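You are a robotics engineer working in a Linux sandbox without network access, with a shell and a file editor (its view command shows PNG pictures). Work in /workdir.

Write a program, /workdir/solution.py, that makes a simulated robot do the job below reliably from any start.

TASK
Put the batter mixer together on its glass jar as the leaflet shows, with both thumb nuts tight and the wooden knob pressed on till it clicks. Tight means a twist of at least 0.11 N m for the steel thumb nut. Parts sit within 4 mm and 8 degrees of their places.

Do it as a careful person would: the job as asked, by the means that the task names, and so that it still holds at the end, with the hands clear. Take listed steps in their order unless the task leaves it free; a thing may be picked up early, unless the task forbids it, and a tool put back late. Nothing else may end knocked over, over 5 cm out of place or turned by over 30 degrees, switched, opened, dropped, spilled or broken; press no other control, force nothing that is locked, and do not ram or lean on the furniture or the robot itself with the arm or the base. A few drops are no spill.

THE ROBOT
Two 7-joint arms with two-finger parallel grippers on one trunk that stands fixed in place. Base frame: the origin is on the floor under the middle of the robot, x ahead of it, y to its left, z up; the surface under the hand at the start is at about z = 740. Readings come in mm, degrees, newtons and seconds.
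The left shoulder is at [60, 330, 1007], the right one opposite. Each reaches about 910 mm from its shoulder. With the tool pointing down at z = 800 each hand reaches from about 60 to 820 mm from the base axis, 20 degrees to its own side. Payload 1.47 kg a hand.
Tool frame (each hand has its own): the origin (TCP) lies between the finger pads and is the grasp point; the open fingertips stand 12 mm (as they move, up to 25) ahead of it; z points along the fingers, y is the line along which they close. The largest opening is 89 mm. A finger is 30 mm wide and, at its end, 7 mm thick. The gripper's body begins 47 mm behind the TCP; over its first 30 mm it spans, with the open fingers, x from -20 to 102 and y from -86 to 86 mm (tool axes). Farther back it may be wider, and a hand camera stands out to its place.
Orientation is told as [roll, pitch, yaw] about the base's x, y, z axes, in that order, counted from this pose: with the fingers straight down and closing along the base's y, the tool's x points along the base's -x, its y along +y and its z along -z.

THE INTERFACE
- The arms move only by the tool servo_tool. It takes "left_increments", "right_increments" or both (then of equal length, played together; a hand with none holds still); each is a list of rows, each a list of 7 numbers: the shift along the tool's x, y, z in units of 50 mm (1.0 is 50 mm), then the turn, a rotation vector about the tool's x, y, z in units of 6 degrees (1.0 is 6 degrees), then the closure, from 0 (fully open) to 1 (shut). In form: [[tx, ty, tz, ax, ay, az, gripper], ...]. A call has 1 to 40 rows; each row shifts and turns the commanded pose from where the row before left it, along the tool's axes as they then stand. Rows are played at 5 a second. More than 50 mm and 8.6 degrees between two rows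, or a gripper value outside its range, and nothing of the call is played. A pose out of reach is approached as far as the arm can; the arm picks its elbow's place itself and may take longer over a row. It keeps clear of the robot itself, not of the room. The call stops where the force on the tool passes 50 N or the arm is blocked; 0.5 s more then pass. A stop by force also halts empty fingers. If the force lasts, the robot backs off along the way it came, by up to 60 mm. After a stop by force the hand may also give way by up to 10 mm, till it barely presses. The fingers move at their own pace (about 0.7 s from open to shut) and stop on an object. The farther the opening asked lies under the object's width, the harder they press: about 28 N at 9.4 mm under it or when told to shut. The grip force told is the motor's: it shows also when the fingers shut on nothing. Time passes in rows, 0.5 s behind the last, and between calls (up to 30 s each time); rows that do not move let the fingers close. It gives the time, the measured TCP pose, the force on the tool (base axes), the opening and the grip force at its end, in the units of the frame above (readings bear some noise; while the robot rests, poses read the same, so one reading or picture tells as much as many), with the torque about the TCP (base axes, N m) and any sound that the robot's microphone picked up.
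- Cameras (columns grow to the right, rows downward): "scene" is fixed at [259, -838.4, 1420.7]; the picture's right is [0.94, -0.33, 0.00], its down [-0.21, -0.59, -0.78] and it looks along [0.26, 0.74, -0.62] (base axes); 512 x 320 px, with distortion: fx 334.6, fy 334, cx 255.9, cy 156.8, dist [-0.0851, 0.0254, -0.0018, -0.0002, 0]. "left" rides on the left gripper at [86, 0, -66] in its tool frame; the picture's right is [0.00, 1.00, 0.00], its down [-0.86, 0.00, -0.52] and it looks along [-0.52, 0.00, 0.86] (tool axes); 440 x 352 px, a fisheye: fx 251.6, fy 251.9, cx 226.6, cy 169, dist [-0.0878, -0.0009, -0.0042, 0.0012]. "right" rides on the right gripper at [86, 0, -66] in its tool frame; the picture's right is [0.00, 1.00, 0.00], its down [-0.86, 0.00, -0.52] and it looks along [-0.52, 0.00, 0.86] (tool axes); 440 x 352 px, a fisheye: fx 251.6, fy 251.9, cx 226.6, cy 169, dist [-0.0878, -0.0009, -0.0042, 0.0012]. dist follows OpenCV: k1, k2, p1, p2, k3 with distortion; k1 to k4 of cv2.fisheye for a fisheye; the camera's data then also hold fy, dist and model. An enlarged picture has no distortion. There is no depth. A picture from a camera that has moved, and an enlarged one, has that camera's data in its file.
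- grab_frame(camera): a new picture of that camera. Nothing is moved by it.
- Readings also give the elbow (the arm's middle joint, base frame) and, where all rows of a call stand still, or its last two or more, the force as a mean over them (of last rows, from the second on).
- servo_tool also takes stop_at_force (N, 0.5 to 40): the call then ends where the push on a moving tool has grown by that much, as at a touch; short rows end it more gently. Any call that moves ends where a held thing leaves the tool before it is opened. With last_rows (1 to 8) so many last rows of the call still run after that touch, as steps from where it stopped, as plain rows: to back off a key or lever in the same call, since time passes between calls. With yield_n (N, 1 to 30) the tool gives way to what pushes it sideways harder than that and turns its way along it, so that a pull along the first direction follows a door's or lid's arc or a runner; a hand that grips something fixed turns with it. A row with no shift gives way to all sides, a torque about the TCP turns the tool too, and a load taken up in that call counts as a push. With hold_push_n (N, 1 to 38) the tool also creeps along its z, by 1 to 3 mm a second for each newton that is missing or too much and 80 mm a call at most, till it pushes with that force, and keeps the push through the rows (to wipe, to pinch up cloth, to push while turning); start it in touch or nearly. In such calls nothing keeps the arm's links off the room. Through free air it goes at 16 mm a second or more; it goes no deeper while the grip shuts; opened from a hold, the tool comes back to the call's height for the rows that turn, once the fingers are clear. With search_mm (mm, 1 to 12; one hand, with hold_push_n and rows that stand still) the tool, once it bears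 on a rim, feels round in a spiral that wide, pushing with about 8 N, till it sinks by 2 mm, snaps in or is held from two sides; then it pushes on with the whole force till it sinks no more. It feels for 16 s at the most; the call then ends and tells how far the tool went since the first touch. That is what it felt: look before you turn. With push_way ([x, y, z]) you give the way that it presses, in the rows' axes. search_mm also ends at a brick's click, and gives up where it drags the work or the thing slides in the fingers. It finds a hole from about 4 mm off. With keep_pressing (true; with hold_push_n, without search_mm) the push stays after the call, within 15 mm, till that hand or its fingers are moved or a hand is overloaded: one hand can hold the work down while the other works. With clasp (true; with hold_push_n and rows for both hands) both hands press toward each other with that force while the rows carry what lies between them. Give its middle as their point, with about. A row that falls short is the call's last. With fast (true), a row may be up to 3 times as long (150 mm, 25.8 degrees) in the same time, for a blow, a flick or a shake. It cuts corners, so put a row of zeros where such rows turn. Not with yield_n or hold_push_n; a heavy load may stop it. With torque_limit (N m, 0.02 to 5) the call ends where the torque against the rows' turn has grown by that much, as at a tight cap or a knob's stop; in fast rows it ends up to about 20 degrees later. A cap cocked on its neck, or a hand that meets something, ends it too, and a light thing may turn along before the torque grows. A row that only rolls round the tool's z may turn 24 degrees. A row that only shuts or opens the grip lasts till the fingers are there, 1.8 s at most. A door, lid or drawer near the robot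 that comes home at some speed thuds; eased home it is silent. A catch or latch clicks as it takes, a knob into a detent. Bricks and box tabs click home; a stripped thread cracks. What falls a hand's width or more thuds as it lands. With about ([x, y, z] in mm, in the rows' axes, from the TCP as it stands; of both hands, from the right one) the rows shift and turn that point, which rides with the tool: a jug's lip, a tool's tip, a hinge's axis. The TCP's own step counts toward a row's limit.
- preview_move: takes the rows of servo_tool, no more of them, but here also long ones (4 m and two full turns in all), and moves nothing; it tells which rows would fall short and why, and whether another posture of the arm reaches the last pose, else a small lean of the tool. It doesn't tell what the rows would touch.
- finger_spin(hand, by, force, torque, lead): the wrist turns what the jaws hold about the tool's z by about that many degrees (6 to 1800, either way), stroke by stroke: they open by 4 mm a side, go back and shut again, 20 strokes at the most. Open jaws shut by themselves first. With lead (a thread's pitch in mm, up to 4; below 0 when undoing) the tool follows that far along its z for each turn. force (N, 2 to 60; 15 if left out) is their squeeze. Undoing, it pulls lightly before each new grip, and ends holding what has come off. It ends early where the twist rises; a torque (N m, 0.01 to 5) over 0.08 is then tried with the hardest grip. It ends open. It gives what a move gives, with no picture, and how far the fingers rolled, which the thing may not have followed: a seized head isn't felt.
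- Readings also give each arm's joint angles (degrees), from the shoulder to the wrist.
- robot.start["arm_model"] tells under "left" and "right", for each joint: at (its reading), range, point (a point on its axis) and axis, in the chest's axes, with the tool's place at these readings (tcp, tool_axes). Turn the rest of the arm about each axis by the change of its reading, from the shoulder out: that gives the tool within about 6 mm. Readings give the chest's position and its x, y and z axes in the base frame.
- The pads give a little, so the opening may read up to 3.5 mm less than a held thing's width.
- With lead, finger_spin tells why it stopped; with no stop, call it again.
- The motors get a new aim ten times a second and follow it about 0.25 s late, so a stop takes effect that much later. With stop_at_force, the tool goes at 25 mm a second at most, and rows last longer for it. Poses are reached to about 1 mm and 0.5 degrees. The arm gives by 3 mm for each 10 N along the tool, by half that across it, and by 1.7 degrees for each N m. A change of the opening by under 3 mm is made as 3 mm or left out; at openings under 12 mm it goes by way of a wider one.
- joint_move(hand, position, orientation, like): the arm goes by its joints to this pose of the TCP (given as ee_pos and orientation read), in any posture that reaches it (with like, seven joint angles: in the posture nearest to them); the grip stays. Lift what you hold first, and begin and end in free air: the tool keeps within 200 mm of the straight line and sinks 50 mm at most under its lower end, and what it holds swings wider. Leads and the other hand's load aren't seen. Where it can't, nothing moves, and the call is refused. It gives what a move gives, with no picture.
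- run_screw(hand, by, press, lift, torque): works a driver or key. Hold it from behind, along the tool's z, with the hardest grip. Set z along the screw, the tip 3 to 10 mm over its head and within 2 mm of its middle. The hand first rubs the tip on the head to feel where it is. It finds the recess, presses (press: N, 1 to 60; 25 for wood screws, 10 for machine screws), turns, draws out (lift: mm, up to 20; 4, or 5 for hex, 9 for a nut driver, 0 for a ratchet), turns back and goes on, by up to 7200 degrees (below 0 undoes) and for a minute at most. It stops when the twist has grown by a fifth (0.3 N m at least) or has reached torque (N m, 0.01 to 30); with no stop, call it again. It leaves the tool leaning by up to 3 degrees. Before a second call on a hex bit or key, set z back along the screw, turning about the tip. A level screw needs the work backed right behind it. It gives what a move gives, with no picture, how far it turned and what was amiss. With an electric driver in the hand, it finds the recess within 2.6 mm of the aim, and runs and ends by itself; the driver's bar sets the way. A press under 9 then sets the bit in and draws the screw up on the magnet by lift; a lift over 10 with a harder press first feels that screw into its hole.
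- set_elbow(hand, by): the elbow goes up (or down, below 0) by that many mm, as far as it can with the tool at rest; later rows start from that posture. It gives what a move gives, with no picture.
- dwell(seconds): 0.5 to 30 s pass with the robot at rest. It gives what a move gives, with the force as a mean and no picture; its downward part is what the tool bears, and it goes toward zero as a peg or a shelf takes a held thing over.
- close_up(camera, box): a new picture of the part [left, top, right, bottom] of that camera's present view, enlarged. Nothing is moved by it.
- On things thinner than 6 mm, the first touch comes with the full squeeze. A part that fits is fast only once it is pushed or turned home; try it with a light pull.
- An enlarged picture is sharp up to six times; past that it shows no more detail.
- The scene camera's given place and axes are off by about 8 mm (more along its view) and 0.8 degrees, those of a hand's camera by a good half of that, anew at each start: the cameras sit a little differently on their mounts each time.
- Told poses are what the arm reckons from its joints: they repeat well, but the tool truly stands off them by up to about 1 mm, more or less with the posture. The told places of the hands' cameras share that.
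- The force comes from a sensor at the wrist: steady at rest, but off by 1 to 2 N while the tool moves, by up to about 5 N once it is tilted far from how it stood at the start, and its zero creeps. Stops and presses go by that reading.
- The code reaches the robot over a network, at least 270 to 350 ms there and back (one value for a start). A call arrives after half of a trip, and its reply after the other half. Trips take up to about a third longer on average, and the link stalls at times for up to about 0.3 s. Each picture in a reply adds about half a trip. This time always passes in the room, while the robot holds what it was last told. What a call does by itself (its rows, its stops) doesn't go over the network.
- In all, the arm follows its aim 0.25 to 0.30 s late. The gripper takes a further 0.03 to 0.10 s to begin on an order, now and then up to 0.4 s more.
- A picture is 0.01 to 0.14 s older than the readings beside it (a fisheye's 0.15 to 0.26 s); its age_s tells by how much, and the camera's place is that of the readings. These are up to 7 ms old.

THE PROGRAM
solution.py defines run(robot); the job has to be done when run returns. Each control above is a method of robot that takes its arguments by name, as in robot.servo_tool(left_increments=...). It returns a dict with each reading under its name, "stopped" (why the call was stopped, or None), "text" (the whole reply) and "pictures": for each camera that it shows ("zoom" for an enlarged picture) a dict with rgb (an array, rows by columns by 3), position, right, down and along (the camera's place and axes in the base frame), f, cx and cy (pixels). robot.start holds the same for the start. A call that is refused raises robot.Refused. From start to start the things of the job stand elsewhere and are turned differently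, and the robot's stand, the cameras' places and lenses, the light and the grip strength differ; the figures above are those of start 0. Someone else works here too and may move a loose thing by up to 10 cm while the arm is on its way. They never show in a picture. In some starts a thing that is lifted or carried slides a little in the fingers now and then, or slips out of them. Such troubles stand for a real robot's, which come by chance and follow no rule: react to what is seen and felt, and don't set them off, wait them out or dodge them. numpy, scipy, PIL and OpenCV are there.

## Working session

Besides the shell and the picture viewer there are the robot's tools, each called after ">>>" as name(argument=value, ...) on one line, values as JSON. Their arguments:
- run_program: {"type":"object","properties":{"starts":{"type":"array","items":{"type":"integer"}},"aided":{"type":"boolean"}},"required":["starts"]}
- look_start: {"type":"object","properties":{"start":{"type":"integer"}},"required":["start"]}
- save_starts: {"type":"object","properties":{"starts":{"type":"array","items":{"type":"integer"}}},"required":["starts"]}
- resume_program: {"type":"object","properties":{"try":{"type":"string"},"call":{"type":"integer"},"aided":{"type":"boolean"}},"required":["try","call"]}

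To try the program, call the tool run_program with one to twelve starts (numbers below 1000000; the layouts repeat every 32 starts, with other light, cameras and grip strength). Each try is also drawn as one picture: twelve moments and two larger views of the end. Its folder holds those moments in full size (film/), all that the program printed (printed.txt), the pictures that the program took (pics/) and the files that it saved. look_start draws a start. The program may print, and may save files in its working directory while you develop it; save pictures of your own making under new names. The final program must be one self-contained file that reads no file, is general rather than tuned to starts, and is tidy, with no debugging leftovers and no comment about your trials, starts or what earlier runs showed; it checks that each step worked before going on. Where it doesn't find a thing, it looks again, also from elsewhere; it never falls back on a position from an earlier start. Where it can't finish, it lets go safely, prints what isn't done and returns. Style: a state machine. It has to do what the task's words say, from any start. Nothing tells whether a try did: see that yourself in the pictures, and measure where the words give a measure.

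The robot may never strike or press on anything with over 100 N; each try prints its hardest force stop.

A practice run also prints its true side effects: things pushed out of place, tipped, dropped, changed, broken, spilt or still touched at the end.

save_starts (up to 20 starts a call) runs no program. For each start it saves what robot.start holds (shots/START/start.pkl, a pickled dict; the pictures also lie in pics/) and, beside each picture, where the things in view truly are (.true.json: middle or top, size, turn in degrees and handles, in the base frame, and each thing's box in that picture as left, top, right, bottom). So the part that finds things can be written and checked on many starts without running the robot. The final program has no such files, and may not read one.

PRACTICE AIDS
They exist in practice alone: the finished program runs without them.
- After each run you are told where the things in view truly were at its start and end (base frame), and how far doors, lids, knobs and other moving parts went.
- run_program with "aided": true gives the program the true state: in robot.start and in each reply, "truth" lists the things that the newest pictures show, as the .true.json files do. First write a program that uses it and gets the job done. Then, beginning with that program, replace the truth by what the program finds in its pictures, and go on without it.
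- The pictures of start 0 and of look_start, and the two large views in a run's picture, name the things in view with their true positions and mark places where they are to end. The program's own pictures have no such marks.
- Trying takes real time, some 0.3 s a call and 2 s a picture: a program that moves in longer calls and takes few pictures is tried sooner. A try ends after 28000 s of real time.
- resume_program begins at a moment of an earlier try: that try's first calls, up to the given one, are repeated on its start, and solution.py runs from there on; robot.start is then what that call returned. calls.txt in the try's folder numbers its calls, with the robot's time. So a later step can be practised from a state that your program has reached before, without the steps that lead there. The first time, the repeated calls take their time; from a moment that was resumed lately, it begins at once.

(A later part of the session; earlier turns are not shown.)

```bash
cd /workdir && cat src/25_parts.py src/30_vision.py
```

```text
# ---------------------------------------------------------------- the kit (mm)
# Each part has its origin in the middle of its underside and z along the way it goes on.
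# The jar and the plate share their x and y: the bridge runs along x, the beaters stand at -y.

SHAFTS = ((-26, -16), (26, -16))
POSTS = ((-50, 9), (50, 9))
AXLE = (0, 9)
JAR_HEIGHT, SOCKET_TOP, SOCKET_FLOOR = 110, 24, 6
PLATE_TOP, SPACER_TOP, AXLE_TOP, STUD_TOP = 6, 19, 28, 40
BRIDGE_THICK, NUT_THICK, GEAR_THICK = 8, 14, 12
HUB_TOP, RED_TOP = 38, 54
CRANK_ARM, CRANK_THICK, CRANK_PIN_TOP = 23, 14, 30
BEATER_LENGTH = 126
BRASS_TEETH, BRASS_PHASE, RED_TEETH, RED_PHASE = 14, 7.7, 28, 3.8
BOARD_THICK, BOARD_HALF = 12, np.array([170, 430])
LEAFLET_WIDTH, LEAFLET_HEIGHT, LEAFLET_LEAN = 420, 297, 27


def jar_shape():
    shape = Shape(2.5)
    for at in SHAFTS:
        shape.round([(8, 6), (8, SOCKET_TOP)], at, caps=(False, True)).hole(ring(5.2, SOCKET_TOP, at, 20))
    for radius, z in ((60.9, JAR_HEIGHT), (55.8, JAR_HEIGHT), (61.7, 7.5)):
        shape.hole(ring(radius, z, n=64))
    return shape


def beater_shape():
    shape = Shape(2).round([(1, 0), (2.4, 2), (2.4, 18)], n=12, caps=(True, False))
    shape.round([(3.9, 18), (3.9, 107.5)], n=12)
    shape.solid([square(6.1, 107.5), square(6.1, 122), square(2.2, BEATER_LENGTH)], caps=(False, True))
    loop = np.array([[3.5, 0, 21.5], [16, 0, 24.3], [20, 0, 30.5], [20, 0, 59.6], [3.5, 0, 80.6]])
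    for quarter in range(4):
        shape.wire(loop @ turn(Z, 90 * quarter).T, 1.2)
    return shape


def plate_shape():
    shape = Shape(2.5).solid([ring(63, 0), ring(63, PLATE_TOP)], True)
    for at in SHAFTS:
        shape.hole(ring(4.8, PLATE_TOP, at, 20))
    for at in POSTS:
        shape.round([(7, PLATE_TOP), (7, SPACER_TOP)], at, 20, (False, True))
        shape.round([(3, SPACER_TOP), (3, STUD_TOP - 1.5), (2, STUD_TOP)], at, 12, (False, True))
    return shape.round([(5, PLATE_TOP), (5, AXLE_TOP - 1.5), (3.5, AXLE_TOP)], AXLE, 16, (False, True))


def brass_shape():
    shape = Shape(1.2).solid([teeth(BRASS_TEETH, 10.5, 12.7, 2.7, 1.2, z, BRASS_PHASE) for z in (0, GEAR_THICK)], True)
    return shape.hole(square(6.8, GEAR_THICK)).hole(square(6.8, 0), -Z)


def red_shape():
    shape = Shape(1.8).solid([teeth(RED_TEETH, 22.6, 24.7, 3.1, 1.3, z, RED_PHASE) for z in (0, GEAR_THICK)], True)
    shape.round([(9, GEAR_THICK), (9, HUB_TOP - 1.2), (8, HUB_TOP)], n=32, caps=(False, True))
    return shape.solid([square(10, HUB_TOP), square(10, RED_TOP - 3), square(7, RED_TOP)], caps=(False, True))


def bridge_shape():
    shape = Shape(2).solid([slot(-48.8, 48.8, 14, z) for z in (0, BRIDGE_THICK)], True)
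    for x, _ in POSTS:
        shape.hole(ring(3.55, BRIDGE_THICK, (x, 0), 16))
    return shape.hole(ring(9.6, BRIDGE_THICK, n=32))


def nut_shape():
    shape = Shape(1.2).solid([ring(13.5, z, n=12) for z in (4, NUT_THICK)]).round([(7, 0), (7, 4)], caps=(True, False))
    return shape.hole(ring(3.83, NUT_THICK, n=12)).hole(ring(3.83, 0, n=12), -Z)


def crank_shape():
    shape = Shape(1.5).solid([slot(-23.9, 23.9, 11, z) for z in (0, CRANK_THICK)], True)
    shape.hole(square(10.25, CRANK_THICK, (-CRANK_ARM, 0)))
    return shape.round([(3, CRANK_THICK), (3, CRANK_PIN_TOP - 1.2), (2, CRANK_PIN_TOP)], (CRANK_ARM, 0), 16, (False, True))


def knob_shape():
    return Shape(1.5).round([(9, 0), (9, 17), (12.5, 21), (12.5, 31), (8, 36)], n=32)


def stand_shape():
    return Shape(1.5).round([(12, 0), (12, 16)], n=32).hole(ring(4.6, 16, n=16))


def rails_shape():
    """The two rails on which the bridge is laid out, in the bridge's frame."""
    shape = Shape(2)
    for x in (-28, 28):
        shape.solid([square(1, z) * [5, 36, 1] + [x, 0, 0] for z in (-8, 0)])
    return shape


def drum(radius):
    """A gear's wheel without its teeth."""
    return Shape(1.5).round([(radius, 0), (radius, GEAR_THICK)], n=32)


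def attitudes(tilts, bearings, spins=(0,)):
    """Rotations that tip z by each tilt towards each of so many bearings, after each spin about z."""
    return [turn(Z, 360 * i / bearings) @ turn(Y, tilt) @ turn(Z, spin)
            for tilt in tilts for i in range(bearings if tilt % 180 else 1) for spin in spins]


class Kind:
    """What is known of one kind of part.

    core: height of its middle on its own axis. lies: the ways in which it is looked for.
    plain: its shape as seen from afar. phases, spins: turns about its axis for a first and a last fit.
    bulk: points that its edges leave out.
    """

    def __init__(self, name, shape, colour, core, lies, plain=None, phases=(0,), spins=(0,), bulk=()):
        self.name, self.shape, self.colour, self.lies = name, shape, colour, lies
        self.plain, self.phases, self.spins = plain or shape, phases, spins
        self.core = np.array([0.0, 0.0, core])
        points = np.vstack([shape.edges[:, 0], *bulk])
        self.cloud = points[np.unique(np.round(points / 2.5), axis=0, return_index=True)[1]]
        self.radius = float(np.linalg.norm(self.cloud - self.core, axis=1).max())


@functools.cache
def kit():
    level = attitudes([0], 1, range(0, 360, 6))
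    any_side = attitudes([0, 180], 1) + attitudes([20, 160], 8) + attitudes([40, 60, 80, 100, 120, 140], 18)
    one_side = attitudes([0], 1) + attitudes([20], 8) + attitudes([40, 60, 85], 18)
    brass_pitch, red_pitch = 360 / BRASS_TEETH, 360 / RED_TEETH
    kinds = [
        Kind("jar", jar_shape(), "green", 12, level, bulk=[ring(61, z, n=64) for z in range(15, JAR_HEIGHT, 8)]),
        Kind("plate", plate_shape(), "grey", 6, level,
             bulk=[ring(r, PLATE_TOP, n=r) for r in range(8, 60, 8)] + [ring(55, -5.5)]),
        Kind("red gear", red_shape(), "red", 9, one_side, drum(23.7).round([(9, GEAR_THICK), (9, HUB_TOP)]),
             np.arange(3) * red_pitch / 3, np.arange(7) * red_pitch),
        Kind("bridge", bridge_shape(), "green", 4, level[:30]),
        Kind("crank", crank_shape(), "green", 9,
             [turn(Z, yaw) @ turn(Y, tilt) for yaw in range(0, 360, 10) for tilt in (0, 22, -22)]),
        Kind("brass gear", brass_shape(), "yellow", 6, one_side, drum(12),
             np.arange(4) * brass_pitch / 4, np.arange(7) * brass_pitch),
        Kind("beater", beater_shape(), "grey", 63, attitudes([92, 106], 72, (0, 45)), spins=range(0, 90, 15)),
        Kind("thumb nut", nut_shape(), "grey", 8, any_side, spins=range(0, 30, 6)),
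        Kind("stand", stand_shape(), "wood", 12, level[:1]),
        Kind("knob", knob_shape(), "wood", 20,
             attitudes([0, 180], 1) + attitudes([25], 8) + attitudes([50, 80, 110], 24)),
        Kind("rails", rails_shape(), None, -4, ()),
    ]
    return {kind.name: kind for kind in kinds}


# ---------------------------------------------------------------- vision

def camera_pose(picture):
    R = np.column_stack([picture["right"], picture["down"], picture["along"]])
    return pose(picture["position"], frame(R[:, 2], R[:, 0]))


def lens_project(lens, q):
    """Pixels of points, given in the camera's frame, through a picture's lens."""
    x, y = q[..., 0] / q[..., 2], q[..., 1] / q[..., 2]
    if lens.get("model") == "fisheye":
        r = np.hypot(x, y) + 1e-9
        t = np.arctan(r)
        scale = t * (1 + sum(k * t ** (2 * i + 2) for i, k in enumerate(lens["dist"]))) / r
        x, y = x * scale, y * scale
    return np.stack([lens["cx"] + lens["f"] * x, lens["cy"] + lens.get("fy", lens["f"]) * y], axis=-1)


def sample(image, pixels):
    pixels = np.asarray(pixels, np.float32)
    return cv2.remap(image, pixels[..., 0], pixels[..., 1], cv2.INTER_LINEAR, borderMode=cv2.BORDER_REPLICATE)


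def tones(rgb):
    """Brightness, red against green and yellow against blue, on a scale that shadows only shift."""
    log = np.log(cv2.GaussianBlur(rgb.astype(np.float32), (0, 0), 0.9) + 20)
    return log @ np.float32([[0.33, 0.9, 0.5], [0.33, -0.9, 0.5], [0.33, 0, -1]])


def slopes(tone):
    dx, dy = cv2.Sobel(tone, cv2.CV_32F, 1, 0, scale=0.125), cv2.Sobel(tone, cv2.CV_32F, 0, 1, scale=0.125)
    return dx, dy, float(np.median(np.sqrt((dx ** 2 + dy ** 2).sum(2))))


def edge_maps(tone, spread):
    """For each of eight directions, from 0 to 1, whether an edge lies across it within `spread` pixels."""
    dx, dy, grain = slopes(tone)
    total = (dx ** 2 + dy ** 2).sum(2) + 1e-12
    disc = cv2.getStructuringElement(cv2.MORPH_ELLIPSE, (2 * spread + 1,) * 2)
    maps = []
    for a in np.arange(8, dtype=np.float32) * np.float32(np.pi / 8):
        across = ((dx * np.cos(a) + dy * np.sin(a)) ** 2).sum(2)
        strength = across / (across + min(0.008 + 2.5 * grain, 0.035) ** 2) * (across / total) ** 3
        maps.append(cv2.GaussianBlur(cv2.dilate(strength, disc), (0, 0), 0.4 + 0.5 * spread))
    return np.array(maps)


def stencil(pixels, normals, count):
    """(direction, row, column) of some edge points, picked so that no one direction outweighs the rest."""
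    ways = np.round(np.arctan2(normals[:, 1], normals[:, 0]) / (np.pi / 8)).astype(int) % 8
    share = np.cumsum(np.bincount(ways, minlength=8)[ways] ** -0.5)
    picked = np.searchsorted(share, (np.arange(count) + 0.5) / count * share[-1])
    return np.column_stack([ways[picked], np.round(pixels[picked, ::-1]).astype(int)])


def slide(maps, points, height, width):
    """Mean of the maps under a stencil, for each shift of it over a window."""
    total = np.zeros((height, width), np.uint16)
    for layer, row, column in points:
        total += maps[layer, row:row + height, column:column + width]
    return total / np.float32(255 * len(points))


class View:
    """An enlarged picture with the place of its camera, and the things that are in the way."""

    def __init__(self, picture, name, correction, screens=()):
        self.name, self.rgb = name, picture["rgb"]
        self.lens = {key: picture[key] for key in ("f", "cx", "cy")}
        self.told, self.screens = camera_pose(picture), list(screens)
        self.camera = self.told @ correction
        self.tone = tones(self.rgb)
        self.dx, self.dy, self.grain = slopes(self.tone)

    @property
    def eye(self):
        return self.camera[:3, 3]

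    def project(self, points):
        return lens_project(self.lens, apply(inv(self.camera), points))

    def ray(self, pixel):
        pixel = np.asarray(pixel, float)
        flat = (pixel - [self.lens["cx"], self.lens["cy"]]) / self.lens["f"]
        return unit(np.concatenate([flat, np.ones(flat.shape[:-1] + (1,))], axis=-1) @ self.camera[:3, :3].T)

    def on_level(self, pixel, z):
        ray = self.ray(pixel)
        return self.eye + ray * (z - self.eye[2]) / ray[..., 2:]

    def scale(self, point):
        """Pixels per millimetre at a point."""
        return self.lens["f"] / apply(inv(self.camera), point)[2]

    def inside(self, pixels, margin=3):
        return ((pixels > margin) & (pixels < np.array(self.rgb.shape[1::-1]) - 1 - margin)).all(-1)

    def visible(self, shape, T):
        """Edge points of a shape at T that this view shows: places, pixels and normals in the picture."""
        eye = apply(inv(T), self.eye)
        edges = shape.edges[shape.outline(eye)]
        edges = edges[~shape.hides(eye, edges[:, 0])]
        points = apply(T, edges[:, 0])
        keep = self.inside(self.project(points))
        for screen, at in self.screens:
            if screen is not shape or norm(at[:3, 3] - T[:3, 3]) > 20:
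                keep &= ~screen.hides(apply(inv(at), self.eye), apply(inv(at), points))
        points, along = points[keep], edges[keep, 1] @ T[:3, :3].T
        pixels = self.project(points)
        tangents = unit(self.project(points + 0.1 * along) - pixels)
        return points, pixels, tangents[:, ::-1] * [1, -1]

    def edge_profile(self, pixels, normals, reach):
        """Strength of the picture's edges across each normal, at whole pixels from -reach to reach."""
        steps = np.arange(-reach, reach + 1)[None, :, None]
        at = pixels[:, None] + steps * normals[:, None]
        side = normals[:, None, ::-1] * [1.2, -1.2]
        dx = (sample(self.dx, at - side) + sample(self.dx, at + side)) / 2
        dy = (sample(self.dy, at - side) + sample(self.dy, at + side)) / 2
        nx, ny = normals[:, 0, None, None], normals[:, 1, None, None]
        across, along = ((dx * nx + dy * ny) ** 2).sum(2), ((dy * nx - dx * ny) ** 2).sum(2)
        return np.sqrt(across) * (across / (across + along + 1e-12)) ** 2

    def match(self, pixels, normals, reach):
        """Offset along each normal to the likeliest edge within reach, and the trust in it."""
        steps = int(np.ceil(reach)) + 2
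        profile = self.edge_profile(pixels, normals, steps)
        left, middle, right = profile[:, :-2], profile[:, 1:-1], profile[:, 2:]
        offsets = np.arange(1 - steps, steps) + 0.5 * (right - left) / np.maximum(2 * middle - left - right, 1e-9)
        trust = middle ** 2 / (middle ** 2 + (0.008 + 2.5 * self.grain) ** 2) * (middle > left) * (middle >= right)
        best = (trust * np.sqrt(middle) * np.exp(-(np.minimum(np.abs(offsets), 99) / reach) ** 2)).argmax(1)
        rows = np.arange(len(best))
        return np.clip(offsets[rows, best], -steps, steps), trust[rows, best]


def twist(step, about):
    """Small motion from (shift, turn in radians) about a point."""
    R = cv2.Rodrigues(np.array(step[3:], float))[0]
    return pose(about + step[:3] - R @ about, R)


def edge_terms(view, shape, T, reach):
    """Misfit in mm of the visible edge points, their weights, the points and the misfit's direction."""
    points, pixels, normals = view.visible(shape, T)
    if len(points) < 4:
        return np.zeros(0), np.zeros(0), np.zeros((0, 3)), np.zeros((0, 3))
    scale = view.scale(T[:3, 3])
    reach = max(reach * scale, 1.6)
    offsets, trust = view.match(pixels, normals, reach)
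    local = apply(inv(view.camera), points)
    slope = np.column_stack([normals, -(normals * local[:, :2]).sum(1) / local[:, 2]])
    slope = slope * (view.lens["f"] / local[:, 2:] / scale) @ view.camera[:3, :3].T
    return offsets / scale, trust / (1 + (offsets / (0.5 * reach)) ** 2) ** 2, points, slope


def agreement(views, shape, T):
    """Share of the visible edge points that lie on an edge of the pictures."""
    hits = []
    for view in views:
        _, pixels, normals = view.visible(shape, T)
        if len(pixels):
            offsets, trust = view.match(pixels, normals, 2.5)
            hits.append(trust * np.exp(-(offsets / max(1.2, 0.25 * view.scale(T[:3, 3]))) ** 2))
    hits = np.concatenate(hits or [[]])
    return float(hits.sum() / (len(hits) + 10))


class Prior:
    """What is known of a pose T beforehand: six spreads, in mm and degrees, along and about the axes of `about`."""

    def __init__(self, T, spread, about=None):
        self.T, self.spread, self.about = T, np.array(spread, float), T if about is None else about

    def terms(self, T):
        """Firmness of the prior, and the motion about its point that would bring T onto it."""
        axes, point, move = np.kron(np.eye(2), self.about[:3, :3]), self.about[:3, 3], self.T @ inv(T)
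        firm = axes @ np.diag(np.r_[self.spread[:3], np.radians(self.spread[3:])] ** -2.0) @ axes.T
        return firm, np.r_[apply(move, point) - point, np.radians(rotvec(move[:3, :3]))]


def refine(views, shape, T, reaches=(2, 1.4, 1, 0.7, 0.5, 0.4), prior=None):
    """Pose at which a shape lies on the edges of the views."""
    for reach in reaches:
        pivot = apply(T, shape.middle) if prior is None else prior.about[:3, 3]
        H, g = np.diag([0.3] * 3 + [60.0] * 3) / reach ** 2, np.zeros(6)
        for view in views:
            misfit, weight, points, slope = edge_terms(view, shape, T, reach)
            J = np.hstack([slope, np.cross(points - pivot, slope)])
            weight = weight * 0.3 / max(0.15, reach / 2) ** 2
            H, g = H + J.T @ (J * weight[:, None]), g + J.T @ (weight * misfit)
        if prior is not None:
            firm, off = prior.terms(T)
            H, g = H + firm, g + firm @ off
        T = twist(np.linalg.solve(H, g), pivot) @ T
    return T


def sweep(views, shape, core, rotations, centre, span, keep):
    """The best few of the poses with these rotations whose core lies within span (x, y, z) of centre."""
    pitch = max(0.7, float(np.prod(span) / 700) ** (1 / 3))
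    grid = np.array(list(itertools.product(*[np.arange(-(s // pitch), s // pitch + 1) * pitch for s in span])))
    sheets = []
    for view in views:
        zoom = min(1.0, 1.5 / pitch / view.scale(centre))
        tone = cv2.resize(view.tone, None, fx=zoom, fy=zoom, interpolation=cv2.INTER_AREA)
        moves = np.round((view.project(centre + grid) - view.project(centre)) * zoom).astype(int)
        pad = int(np.abs(moves).max()) + 1
        maps = np.pad(edge_maps(tone, 1), ((0, 0), (pad, pad + 1), (pad, pad + 1)), constant_values=0.1)
        sheets.append((view, zoom, pad, (maps * 255).astype(np.uint8), moves + pad))
    found = []
    for R in rotations:
        T, score = pose(centre - R @ core, R), np.zeros(len(grid))
        for view, zoom, pad, maps, moves in sheets:
            _, pixels, normals = view.visible(shape, T)
            if len(pixels) > 10:
                fit = slide(maps, stencil((pixels + 0.5) * zoom - 0.5, normals, 80), 2 * pad + 1, 2 * pad + 1)
                score += fit[moves[:, 1], moves[:, 0]]
        found.append((score.max(), shifted(T, grid[score.argmax()])))
    return [T for _, T in sorted(found, key=lambda f: -f[0])[:keep]]


def best_fit(views, shape, starts, **options):
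    """(agreement, pose) of the best of the fits from several starts."""
    fits = [refine(views, shape, T, **options) for T in starts]
    return max(((agreement(views, shape, T), T) for T in fits), key=lambda fit: fit[0])


def best_spin(views, kind, T):
    """Fit from a pose that is right but for the turn about the part's axis."""
    turned = [T @ pose(R=turn(Z, spin)) for spin in kind.spins]
    turned.sort(key=lambda S: -agreement(views, kind.shape, S))
    return best_fit(views, kind.shape, turned[:4], reaches=(0.8, 0.6, 0.5, 0.4, 0.3))


def track(views, kind, prior, reach=2.0, spins=(0,)):
    """(agreement, pose) of a part that is within `reach` of where it is expected."""
    starts = [prior.T @ pose(R=turn(Z, spin)) for spin in spins]
    return best_fit(views, kind.shape, starts, reaches=np.geomspace(reach, 0.35, 7), prior=prior)


def recognise(views, kind, centre, span=(14, 14, 16), rotations=None):
    """(agreement, pose) of a part that lies anyhow near a place."""
    rotations = [R @ turn(Z, phase) for R in (kind.lies if rotations is None else rotations) for phase in kind.phases]
    starts = sweep(views, kind.shape, kind.core, rotations, centre, span, 8)
    fits = [best_fit(views, kind.shape, [T], reaches=(3, 2, 2, 1.5, 1, 1, 0.7)) for T in starts]
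    fits.sort(key=lambda fit: -fit[0])
    return max((best_spin(views, kind, T) for _, T in fits[:2]), key=lambda fit: fit[0])


def calibrate(views, kind, seen):
    """The camera's true place on its mount, as a correction, from many views of one thing at rest.

    seen: the pose that the thing seems to have in each view.
    """
    shape, T, correction = kind.shape, seen[0], inv(views[0].told) @ views[0].camera
    size = 12 + 3 * len(views)
    firm = np.r_[[1e-3] * 3, [1] * 3, [4.0 ** -2] * 3, [0.008 ** -2] * 3, [0.25 ** -2] * (size - 12)]
    strays = np.array([apply(T, kind.core) - apply(S, kind.core) for S in seen])
    for reach in (2, 2, 1.5, 1, 0.7, 0.5, 0.5, 0.4):
        H = np.diag(firm)
        g = -firm * np.r_[np.zeros(6), correction[:3, 3], np.radians(rotvec(correction[:3, :3])), strays.ravel()]
        for i, view in enumerate(views):
            view.camera = shifted(view.told @ correction, strays[i])
            misfit, weight, points, slope = edge_terms(view, shape, T, reach)
            R, J = view.camera[:3, :3], np.zeros((len(misfit), size))
            J[:, :12] = np.hstack([slope, np.cross(points - T[:3, 3], slope), -slope @ R, -np.cross(points - view.eye, slope) @ R])
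            J[:, 12 + 3 * i:15 + 3 * i] = -slope
            weight = weight * 0.3 / max(0.15, reach / 2) ** 2
            H, g = H + J.T @ (J * weight[:, None]), g + J.T @ (weight * misfit)
        step = np.linalg.solve(H, g)
        T, correction = twist(step[:6], T[:3, 3]) @ T, correction @ twist(step[6:12], np.zeros(3))
        strays += step[12:].reshape(-1, 3)
    return correction, T, float(np.abs(strays).max())
```

```bash
cd /workdir && cat src/35_survey.py src/40_kin.py src/42_hand.py src/43_world.py
```

```text
# ---------------------------------------------------------------- the table from above

MAP_CORNER, MAP_SIZE, MAP_PAD = np.array([110.0, -660.0]), (800, 1320), 80
TILE_HALF = 160


def ramp(value, low, high):
    return np.clip((value - low) / (high - low), 0, 1)


def colour_evidence(colour, tone, wood):
    """From 0 to 1, how well each pixel has that colour, judged against the wood's."""
    red, yellow = tone[..., 1] - wood[1], tone[..., 2] - wood[2]
    not_green = ramp(red, -0.45, -0.3)
    if colour == "red":
        return ramp(red - 0.3 * np.maximum(yellow, 0), 0.12, 0.35)
    if colour == "green":
        return ramp(-red, 0.25, 0.45)
    if colour == "yellow":
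        return ramp(yellow - 1.2 * red, 0.12, 0.4) * not_green
    if colour == "grey":
        return ramp(-yellow, 0.06, 0.22) * not_green * ramp(-red, -0.1, 0)
    return ramp(yellow, -0.25, -0.1) * ramp(-np.abs(red), -0.25, -0.15) * ramp(-yellow, -0.6, -0.4)


def map_xy():
    """The xy of the map's cells. It has a cell a millimetre, rows along x."""
    return np.moveaxis(np.mgrid[:MAP_SIZE[0], :MAP_SIZE[1]], 0, -1) + MAP_CORNER


def footprint(points, margin):
    """The map's cells that lie under some points, or within a margin of them."""
    hull = cv2.convexHull(np.round(points[:, :2] - MAP_CORNER).astype(np.int32)[:, ::-1].copy())
    cells = cv2.fillConvexPoly(np.zeros(MAP_SIZE, np.uint8), hull, 1)
    return cv2.polylines(cells, [hull], True, 1, 2 * margin) > 0


@functools.cache
def top_stencils(kind):
    """For each way that a part may lie: its edge points from above, points inside it and points round it."""
    stencils = []
    for R in kind.lies:
        shape, T = kind.plain, pose(-R @ kind.core, R)
        eye = apply(inv(T), [0.01, 0.02, 400])
        edges = shape.edges[shape.outline(eye)]
        edges = edges[~shape.hides(eye, edges[:, 0])]
        points, along = apply(T, edges[:, 0]), edges[:, 1] @ R.T
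        low = np.abs(points[:, 2]) < 24
        parts = [stencil(points[low][:, [1, 0]] + MAP_PAD, along[low][:, :2] * [1, -1], 60)]
        body = np.zeros((2 * MAP_PAD, 2 * MAP_PAD), np.uint8)
        for corners in np.round(apply(T, shape.triangles)[..., [1, 0]] + MAP_PAD).astype(np.int32):
            cv2.fillConvexPoly(body, corners, 1)
        depth, away = cv2.distanceTransform(body, cv2.DIST_L2, 3), cv2.distanceTransform(1 - body, cv2.DIST_L2, 3)
        for layer, cells, count in ((8, depth > 2, 20), (9, (away > 7) & (away < 9), 10)):
            cells = np.argwhere(cells)
            cells = cells[np.linspace(0, len(cells) - 1, count).astype(int)]
            parts.append(np.column_stack([np.full(count, layer), cells]))
        stencils.append(parts)
    return stencils


class Survey:
    """Pictures of the table, each of the tile round an (x, y), and where in them things seem to lie."""

    def __init__(self, views, table):
        self.views, self.table = views, table
        self.level = table + 22
        self.wood = {name: np.median([np.median(view.tone[::8, ::8], axis=(0, 1))
                                      for view in views.values() if view.name == name], axis=0)
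                     for name in {view.name for view in views.values()}}

    def flats(self, z):
        """For each tile: its view, its slice of the map, its tones at that height and which of them it shows."""
        for tile, view in self.views.items():
            low = np.maximum(np.array(tile) - TILE_HALF - MAP_CORNER, 0).astype(int)
            high = np.minimum(np.array(tile) + TILE_HALF - MAP_CORNER, MAP_SIZE).astype(int)
            part = np.s_[low[0]:high[0], low[1]:high[1]]
            xy = np.moveaxis(np.mgrid[part], 0, -1) + MAP_CORNER
            pixels = view.project(np.dstack([xy, np.full(xy.shape[:2], z)]))
            yield view, part, sample(view.tone, pixels), view.inside(pixels, 1)

    def colour_map(self, colour, z):
        evidence = np.zeros(MAP_SIZE, np.float32)
        for view, part, tone, seen in self.flats(z):
            evidence[part] = np.maximum(evidence[part], colour_evidence(colour, tone, self.wood[view.name]) * seen)
        return evidence

    def edge_map(self, z, spread):
        edges = np.zeros((8, *MAP_SIZE), np.float32)
        for _, part, tone, seen in self.flats(z):
            edges[(slice(None), *part)] = np.maximum(edges[(slice(None), *part)], edge_maps(tone, spread) * seen)
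        return edges

    def edges(self):
        return self.edge_map(self.level, 1)

    def spots(self, kind, allowed):
        """The places where a kind of part may lie, as (score, xy, rotation), the likeliest first."""
        colour = self.colour_map(kind.colour, self.level)
        maps = np.concatenate([self.edges, [cv2.dilate(colour, np.ones((3, 3))), 1 - colour * (kind.colour != "wood")]])
        maps = np.pad((maps * 255).astype(np.uint8), ((0, 0), (MAP_PAD, MAP_PAD), (MAP_PAD, MAP_PAD)))
        left, top, width, height = cv2.boundingRect(allowed.astype(np.uint8))
        best, which = np.zeros((height, width), np.float32), np.zeros((height, width), int)
        for i, parts in enumerate(top_stencils(kind)):
            edge, inside, around = (slide(maps[:, top:, left:], points, height, width) for points in parts)
            score = edge * (0.3 + 0.7 * inside) * (0.6 + 0.4 * around)
            which[score > best] = i
            best = np.maximum(best, score)
        best *= allowed[top:top + height, left:left + width]
        while best.max() > 0:
            row, column = np.unravel_index(best.argmax(), best.shape)
            yield float(best[row, column]), MAP_CORNER + [top + row, left + column], kind.lies[which[row, column]]
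            cv2.circle(best, (int(column), int(row)), int(max(20, 0.55 * kind.radius)), 0, -1)

    def board(self, jar):
        """Pose of the top of the board on which the jar stands."""
        top = self.table + BOARD_THICK
        shape, reach = Shape(8).hole(square(2, 0) * [*BOARD_HALF, 1]), 140
        pad = int(norm(BOARD_HALF)) + reach
        maps = np.pad((self.edge_map(top, 3) * 255).astype(np.uint8), ((0, 0), (pad, pad), (pad, pad)))
        found = []
        for yaw in np.arange(-15, 15.1, 0.5):
            R = turn(Z, yaw)
            cells = (shape.edges[:, 0] @ R.T)[:, :2] + jar[:2] - MAP_CORNER + pad - reach
            points = stencil(cells[:, ::-1], (shape.edges[:, 1] @ R.T)[:, :2] * [1, -1], 250)
            score = cv2.GaussianBlur(slide(maps, points, 2 * reach, 2 * reach), (0, 0), 2)
            shift = np.array(np.unravel_index(score.argmax(), score.shape)) - reach
            found.append((score.max(), pose([*(jar[:2] + shift), top], R)))
        T = max(found, key=lambda f: f[0])[1]
        return refine(list(self.views.values()), shape, T, (4, 3, 2, 1.5), Prior(T, [5, 5, 0.1, 0.01, 0.01, 1]))

    def leaflet(self, board):
        """Pose of the leaflet behind the board, from the middle of its lower edge with x up the sheet, or None."""
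        paper = (self.colour_map("grey", self.table) > 0.5).astype(np.uint8)
        paper = cv2.morphologyEx(paper, cv2.MORPH_OPEN, np.ones((13, 13)))
        local = (map_xy() - board[:2, 3]) @ board[:2, :2]
        paper[(local[..., 0] < BOARD_HALF[0] - 20) | (np.abs(local[..., 1]) > BOARD_HALF[1])] = 0
        count, labels, stats, _ = cv2.connectedComponentsWithStats(paper)
        wide = [i for i in range(1, count) if stats[i, cv2.CC_STAT_WIDTH] > 150]
        if not wide:
            return None
        hull = cv2.convexHull(np.argwhere(np.isin(labels, wide)).astype(np.int32))
        hull = cv2.approxPolyDP(hull, 5, True)[:, 0] + MAP_CORNER
        sides = [(a, b) for a, b in zip(hull, np.roll(hull, -1, axis=0)) if abs(b[1] - a[1]) > 150]
        if not sides:
            return None
        a, b = sorted(min(sides, key=lambda side: side[0][0] + side[1][0]), key=lambda end: end[1])
        T = pose([*(a + b) / 2, self.table], turn(Z, bearing(b - a) - 90) @ turn(Y, LEAFLET_LEAN - 90))
        grid = np.array([[[up, along, 0] for up in range(5, 80, 5)] for along in range(-450, 451)])
        white = np.zeros(grid.shape[:2])
        for view in self.views.values():
            pixels = view.project(apply(T, grid))
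            evidence = colour_evidence("grey", sample(view.tone, pixels), self.wood[view.name])
            white = np.maximum(white, evidence * view.inside(pixels))
        T = T @ pose([0, np.convolve(white.mean(1), np.ones(LEAFLET_WIDTH), "same").argmax() - 450, 0])
        shape = Shape(6).hole((square(1, 0) + [0.5, 0, 0]) * [LEAFLET_HEIGHT, LEAFLET_WIDTH, 1])
        return refine(list(self.views.values()), shape, T, (10, 8, 6, 4, 3, 2), Prior(T, [3, 20, 6, 2, 0.3, 1]))


# ---------------------------------------------------------------- kinematics

class Chain:
    """Forward and inverse kinematics of one arm, from the robot's own description."""

    def __init__(self, model, chest):
        self.at = np.array(model["at"])
        self.low, self.high = np.array(model["range"]).T
        self.points = apply(chest, model["point"])
        self.axes = unit(np.array(model["axis"]) @ chest[:3, :3].T)
        self.tool = chest @ pose(model["tcp"], frame(model["tool_axes"][2], model["tool_axes"][0]))
        self.shoulder = self.points[1]
        self.span = norm(self.points[3] - self.shoulder) + norm(self.points[4] - self.points[3])
        self.wrist = apply(inv(self.tool), self.points[5])

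    def forward(self, q):
        """Tool pose, and the joints' points and axes."""
        R, p = np.eye(3), np.zeros(3)
        points, axes = np.empty((7, 3)), np.empty((7, 3))
        for i, change in enumerate(np.radians(q - self.at)):
            points[i], axes[i] = R @ self.points[i] + p, R @ self.axes[i]
            R = R @ cv2.Rodrigues(self.axes[i] * change)[0]
            p = points[i] - R @ self.points[i]
        return pose(p, R) @ self.tool, points, axes

    def strain(self, q):
        """How awkward a posture is, and the slope of that."""
        easy = np.array([20, 10, 0, 95, 0, 75, 0])
        weight = np.array([0.3, 0.3, 0.8, 0.3, 0.3, 0.3, 0.1]) / 90 ** 2
        over = np.maximum(q - self.high + 35, 0) - np.maximum(self.low + 35 - q, 0)
        cost = weight @ (q - easy) ** 2 + over @ over / 25 ** 2
        return cost, 2 * weight * (q - easy) + 2 * over / 25 ** 2

    def slack(self, T):
        """How much farther the arm could stretch at a pose of the tool."""
        x, y, z = apply(inv(T), self.shoulder)
        return self.span - np.hypot(np.hypot(x, y) - norm(self.wrist[:2]), z - self.wrist[2])

    def descend(self, T, q, relax=True):
        """Posture for T found from q, or None. With relax the elbow is eased on the way."""
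        q = np.array(q, float)
        for step in range(60):
            now, points, axes = self.forward(q)
            error = np.r_[(T[:3, 3] - now[:3, 3]) / 300,
                          cv2.Rodrigues(T[:3, :3] @ now[:3, :3].T)[0].ravel()]
            J = np.vstack([np.cross(axes, now[:3, 3] - points).T / 300, axes.T])
            back = J.T @ np.linalg.inv(J @ J.T + (1e-4 + 0.02 * min(error @ error, 1)) * np.eye(6))
            dq = np.degrees(back @ error)
            if relax and step < 40:
                dq -= np.clip((np.eye(7) - back @ J) @ self.strain(q)[1] * 1500, -6, 6)
            if norm(error) < 1e-3 and np.abs(dq).max() < 0.3:
                return q
            q = np.clip(q + dq * min(1, 25 / np.abs(dq).max()), self.low + 4, self.high - 4)
        return None

    def postures(self, T):
        """Postures that reach T with the elbow up."""
        wrist = T[:3, 3] - 200 * T[:3, 2] - self.shoulder
        swing = bearing(wrist) * self.axes[0, 2]
        found = []
        for roll, bend in ((0, 75), (70, 75), (-70, 75), (0, -40)):
            q = np.array([swing, 15, 0, 95, roll, bend, 0], float)
            now = self.forward(q)
            spin = bearing(now[0][:3, :3].T @ T[:3, 0]) * np.sign(now[2][6] @ now[0][:3, 2])
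            for q[6] in {np.clip(spin, -160, 160), np.clip(spin - 360 * np.sign(spin), -160, 160)}:
                if abs(wrap(q[6] - spin)) < 60:
                    end = self.descend(T, q)
                    if end is not None and all(np.abs(end - f).max() > 15 for f in found):
                        found.append(end)
        return [q for q in found if self.forward(q)[1][3, 2] > self.shoulder[2] + 20]


# ---------------------------------------------------------------- the hand's own shape

FULL_GAP, PAD_HALF = 88.8, 15


def tip_length(gap):
    """How far the fingertips stand ahead of the TCP."""
    return float(np.interp(gap, [0, 8, 22, 36, 53, 71, 89], [24.2, 25, 25, 24.4, 22.4, 18.3, 12.3]))


class Hand:
    """One half of the hand as boxes in the tool frame, with the jaws at some gap."""

    def __init__(self, gap):
        h, t = gap / 2, tip_length(gap - 12)
        boxes = np.array([
            (-15, 15, h, h + 7, t - 7, t), (-15, 15, h, h + 14, t - 40, t - 7), (-15, 15, h, h + 22, t - 55, t - 38),
            (-16, 16, -1, min(h + 52, 88), -80, t - 52), (-24, 24, -1, 55, -77, -45), (-41, 41, -1, 55, -160, -74),
            (-59, -28, -1, 21, -120, -64), (66, 116, -1, 21, -104, -51), (30, 85, -1, 15, -125, -76),
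            (-50, 50, -1, 50, -270, -160)], float)
        self.low, self.high = boxes[:, ::2], boxes[:, 1::2]
        grid = np.array(list(itertools.product(np.linspace(0, 1, 5), (0, 1), (0, 0.5, 1))))
        half = (self.low[:, None] + grid * (self.high - self.low)[:, None]).reshape(-1, 3)
        self.points = np.vstack([half, half * [1, -1, 1]])

    def distance(self, points):
        """Distance from the hand of each of some points in the tool frame."""
        folded = np.column_stack([points[:, 0], np.abs(points[:, 1]), points[:, 2]])[:, None]
        outside = np.maximum(np.maximum(self.low - folded, folded - self.high), 0)
        return np.sqrt((outside ** 2).sum(2).min(1))


@functools.cache
def whole_hand(gap):
    return Hand(gap)


def hand(gap):
    return whole_hand(round(gap))


@functools.cache
def finger_shape():
    return Shape(50).solid([square(1, z) * [2 * PAD_HALF + 2, 18, 1] + [0, 9, 0] for z in (-70, 0.7)])


def finger_screens(tool, gap):
    return [(finger_shape(), tool @ pose(R=turn(Z, side)) @ pose([0, gap / 2 + 0.6, tip_length(gap)]))
            for side in (0, 180)]


# ---------------------------------------------------------------- what stands where

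TABLE_HEIGHT, SURVEY_DOUBT = 740.0, 6.0


class Trouble(Exception):
    """A step did not work out as planned."""


class Thing:
    """A part at a pose, which may be off by `doubt` mm."""

    def __init__(self, kind, T, doubt=0.0):
        self.kind, self.T, self.doubt = kind, T, doubt

    @property
    def core(self):
        return apply(self.T, self.kind.core)

    @property
    def cloud(self):
        return apply(self.T, self.kind.cloud)


class World:
    def __init__(self):
        self.table, self.board, self.sheet = TABLE_HEIGHT, None, np.zeros((0, 3))
        self.loose, self.built, self.arms = [], {}, []

    def inside_board(self, points):
        """How far inside the board's outline some points lie."""
        local = (points[..., :2] - self.board[:2, 3]) @ self.board[:2, :2]
        return (BOARD_HALF - np.abs(local)).min(-1)

    def support(self, points, margin=0.0):
        """Height of the board or the table under some points."""
        if self.board is None:
            return self.table + BOARD_THICK
        return self.table + BOARD_THICK * (self.inside_board(points) > -margin)

    def headroom(self, points):
        """Height of some points over the board or the table."""
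        return points[..., 2] - self.support(points, 3.0)

    def resting(self, kind, xy, R):
        """Pose of a part that rests with its core over xy."""
        T = pose([*xy, 0] - R @ kind.core, R)
        return shifted(T, Z * (self.support(np.array(xy)) - apply(T, kind.cloud)[:, 2].min()))

    def set_leaflet(self, T):
        if T is not None:
            ups, alongs = np.linspace(0, LEAFLET_HEIGHT, 34), np.linspace(-0.5, 0.5, 48) * LEAFLET_WIDTH
            self.sheet = apply(T, [[up, along, 0] for up in ups for along in alongs])

    def things(self):
        return self.loose + list(self.built.values())

    def top(self):
        """Height of the tallest thing, the leaflet aside."""
        return max([thing.cloud[:, 2].max() for thing in self.things()], default=self.table + 200)

    def free_spots(self, radius, count):
        """Places on the board with room for a part, well within reach of both arms."""
        grid = np.array(list(itertools.product(*[np.arange(-half, half, 10.0) for half in BOARD_HALF], [0])))
        spots = apply(self.board, grid)[:, :2]
        taken = np.vstack([self.sheet] + [thing.cloud for thing in self.things()])
        room = np.minimum(cKDTree(taken[:, :2]).query(spots)[0], self.inside_board(spots) + 20) - radius
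        reach = np.array([np.linalg.norm(spots - arm.chain.shoulder[:2], axis=1) for arm in self.arms])
        cost = np.maximum(65 - room, 0) / 10 + np.maximum(reach.max(0) - 560, 0) / 25 + 99 * (room < 18)
        found = []
        for _ in range(count):
            found.append((cost.min(), spots[cost.argmin()]))
            cost[np.linalg.norm(spots - found[-1][1], axis=1) < 70] = 999
        return found


class Obstacles:
    """What one arm has to keep clear of just now."""

    def __init__(self, world, arm, without=None):
        self.world = world
        groups = [(world.sheet, 8.0)] + [(thing.cloud, thing.doubt) for thing in world.things() if thing is not without]
        for other in world.arms:
            if arm is not None and other is not arm:
                groups.append((apply(other.tool, hand(other.gap).points), 5.0))
                groups.append((other.load(other.tool), 1.0))
        self.points = np.vstack([points for points, _ in groups])
        self.doubt = np.concatenate([np.full(len(points), doubt) for points, doubt in groups])
        self.tree = cKDTree(self.points)

    def from_hand(self, T, gap):
        """Least distance between the hand and the things; up to 30 mm."""
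        local = apply(inv(T), self.points)
        near = (np.abs(local - [29, 0, -122]) < [120, 120, 180]).all(1)
        return float((hand(gap).distance(local[near]) - self.doubt[near]).min(initial=30))

    def under_hand(self, T, gap):
        return float(self.world.headroom(apply(T, hand(gap).points)).min())

    def from_points(self, points):
        """Least distance between some points and the things; up to 100 mm."""
        distance, index = self.tree.query(points, distance_upper_bound=100)
        near = np.isfinite(distance)
        return float((distance[near] - self.doubt[index[near]]).min(initial=100))
```

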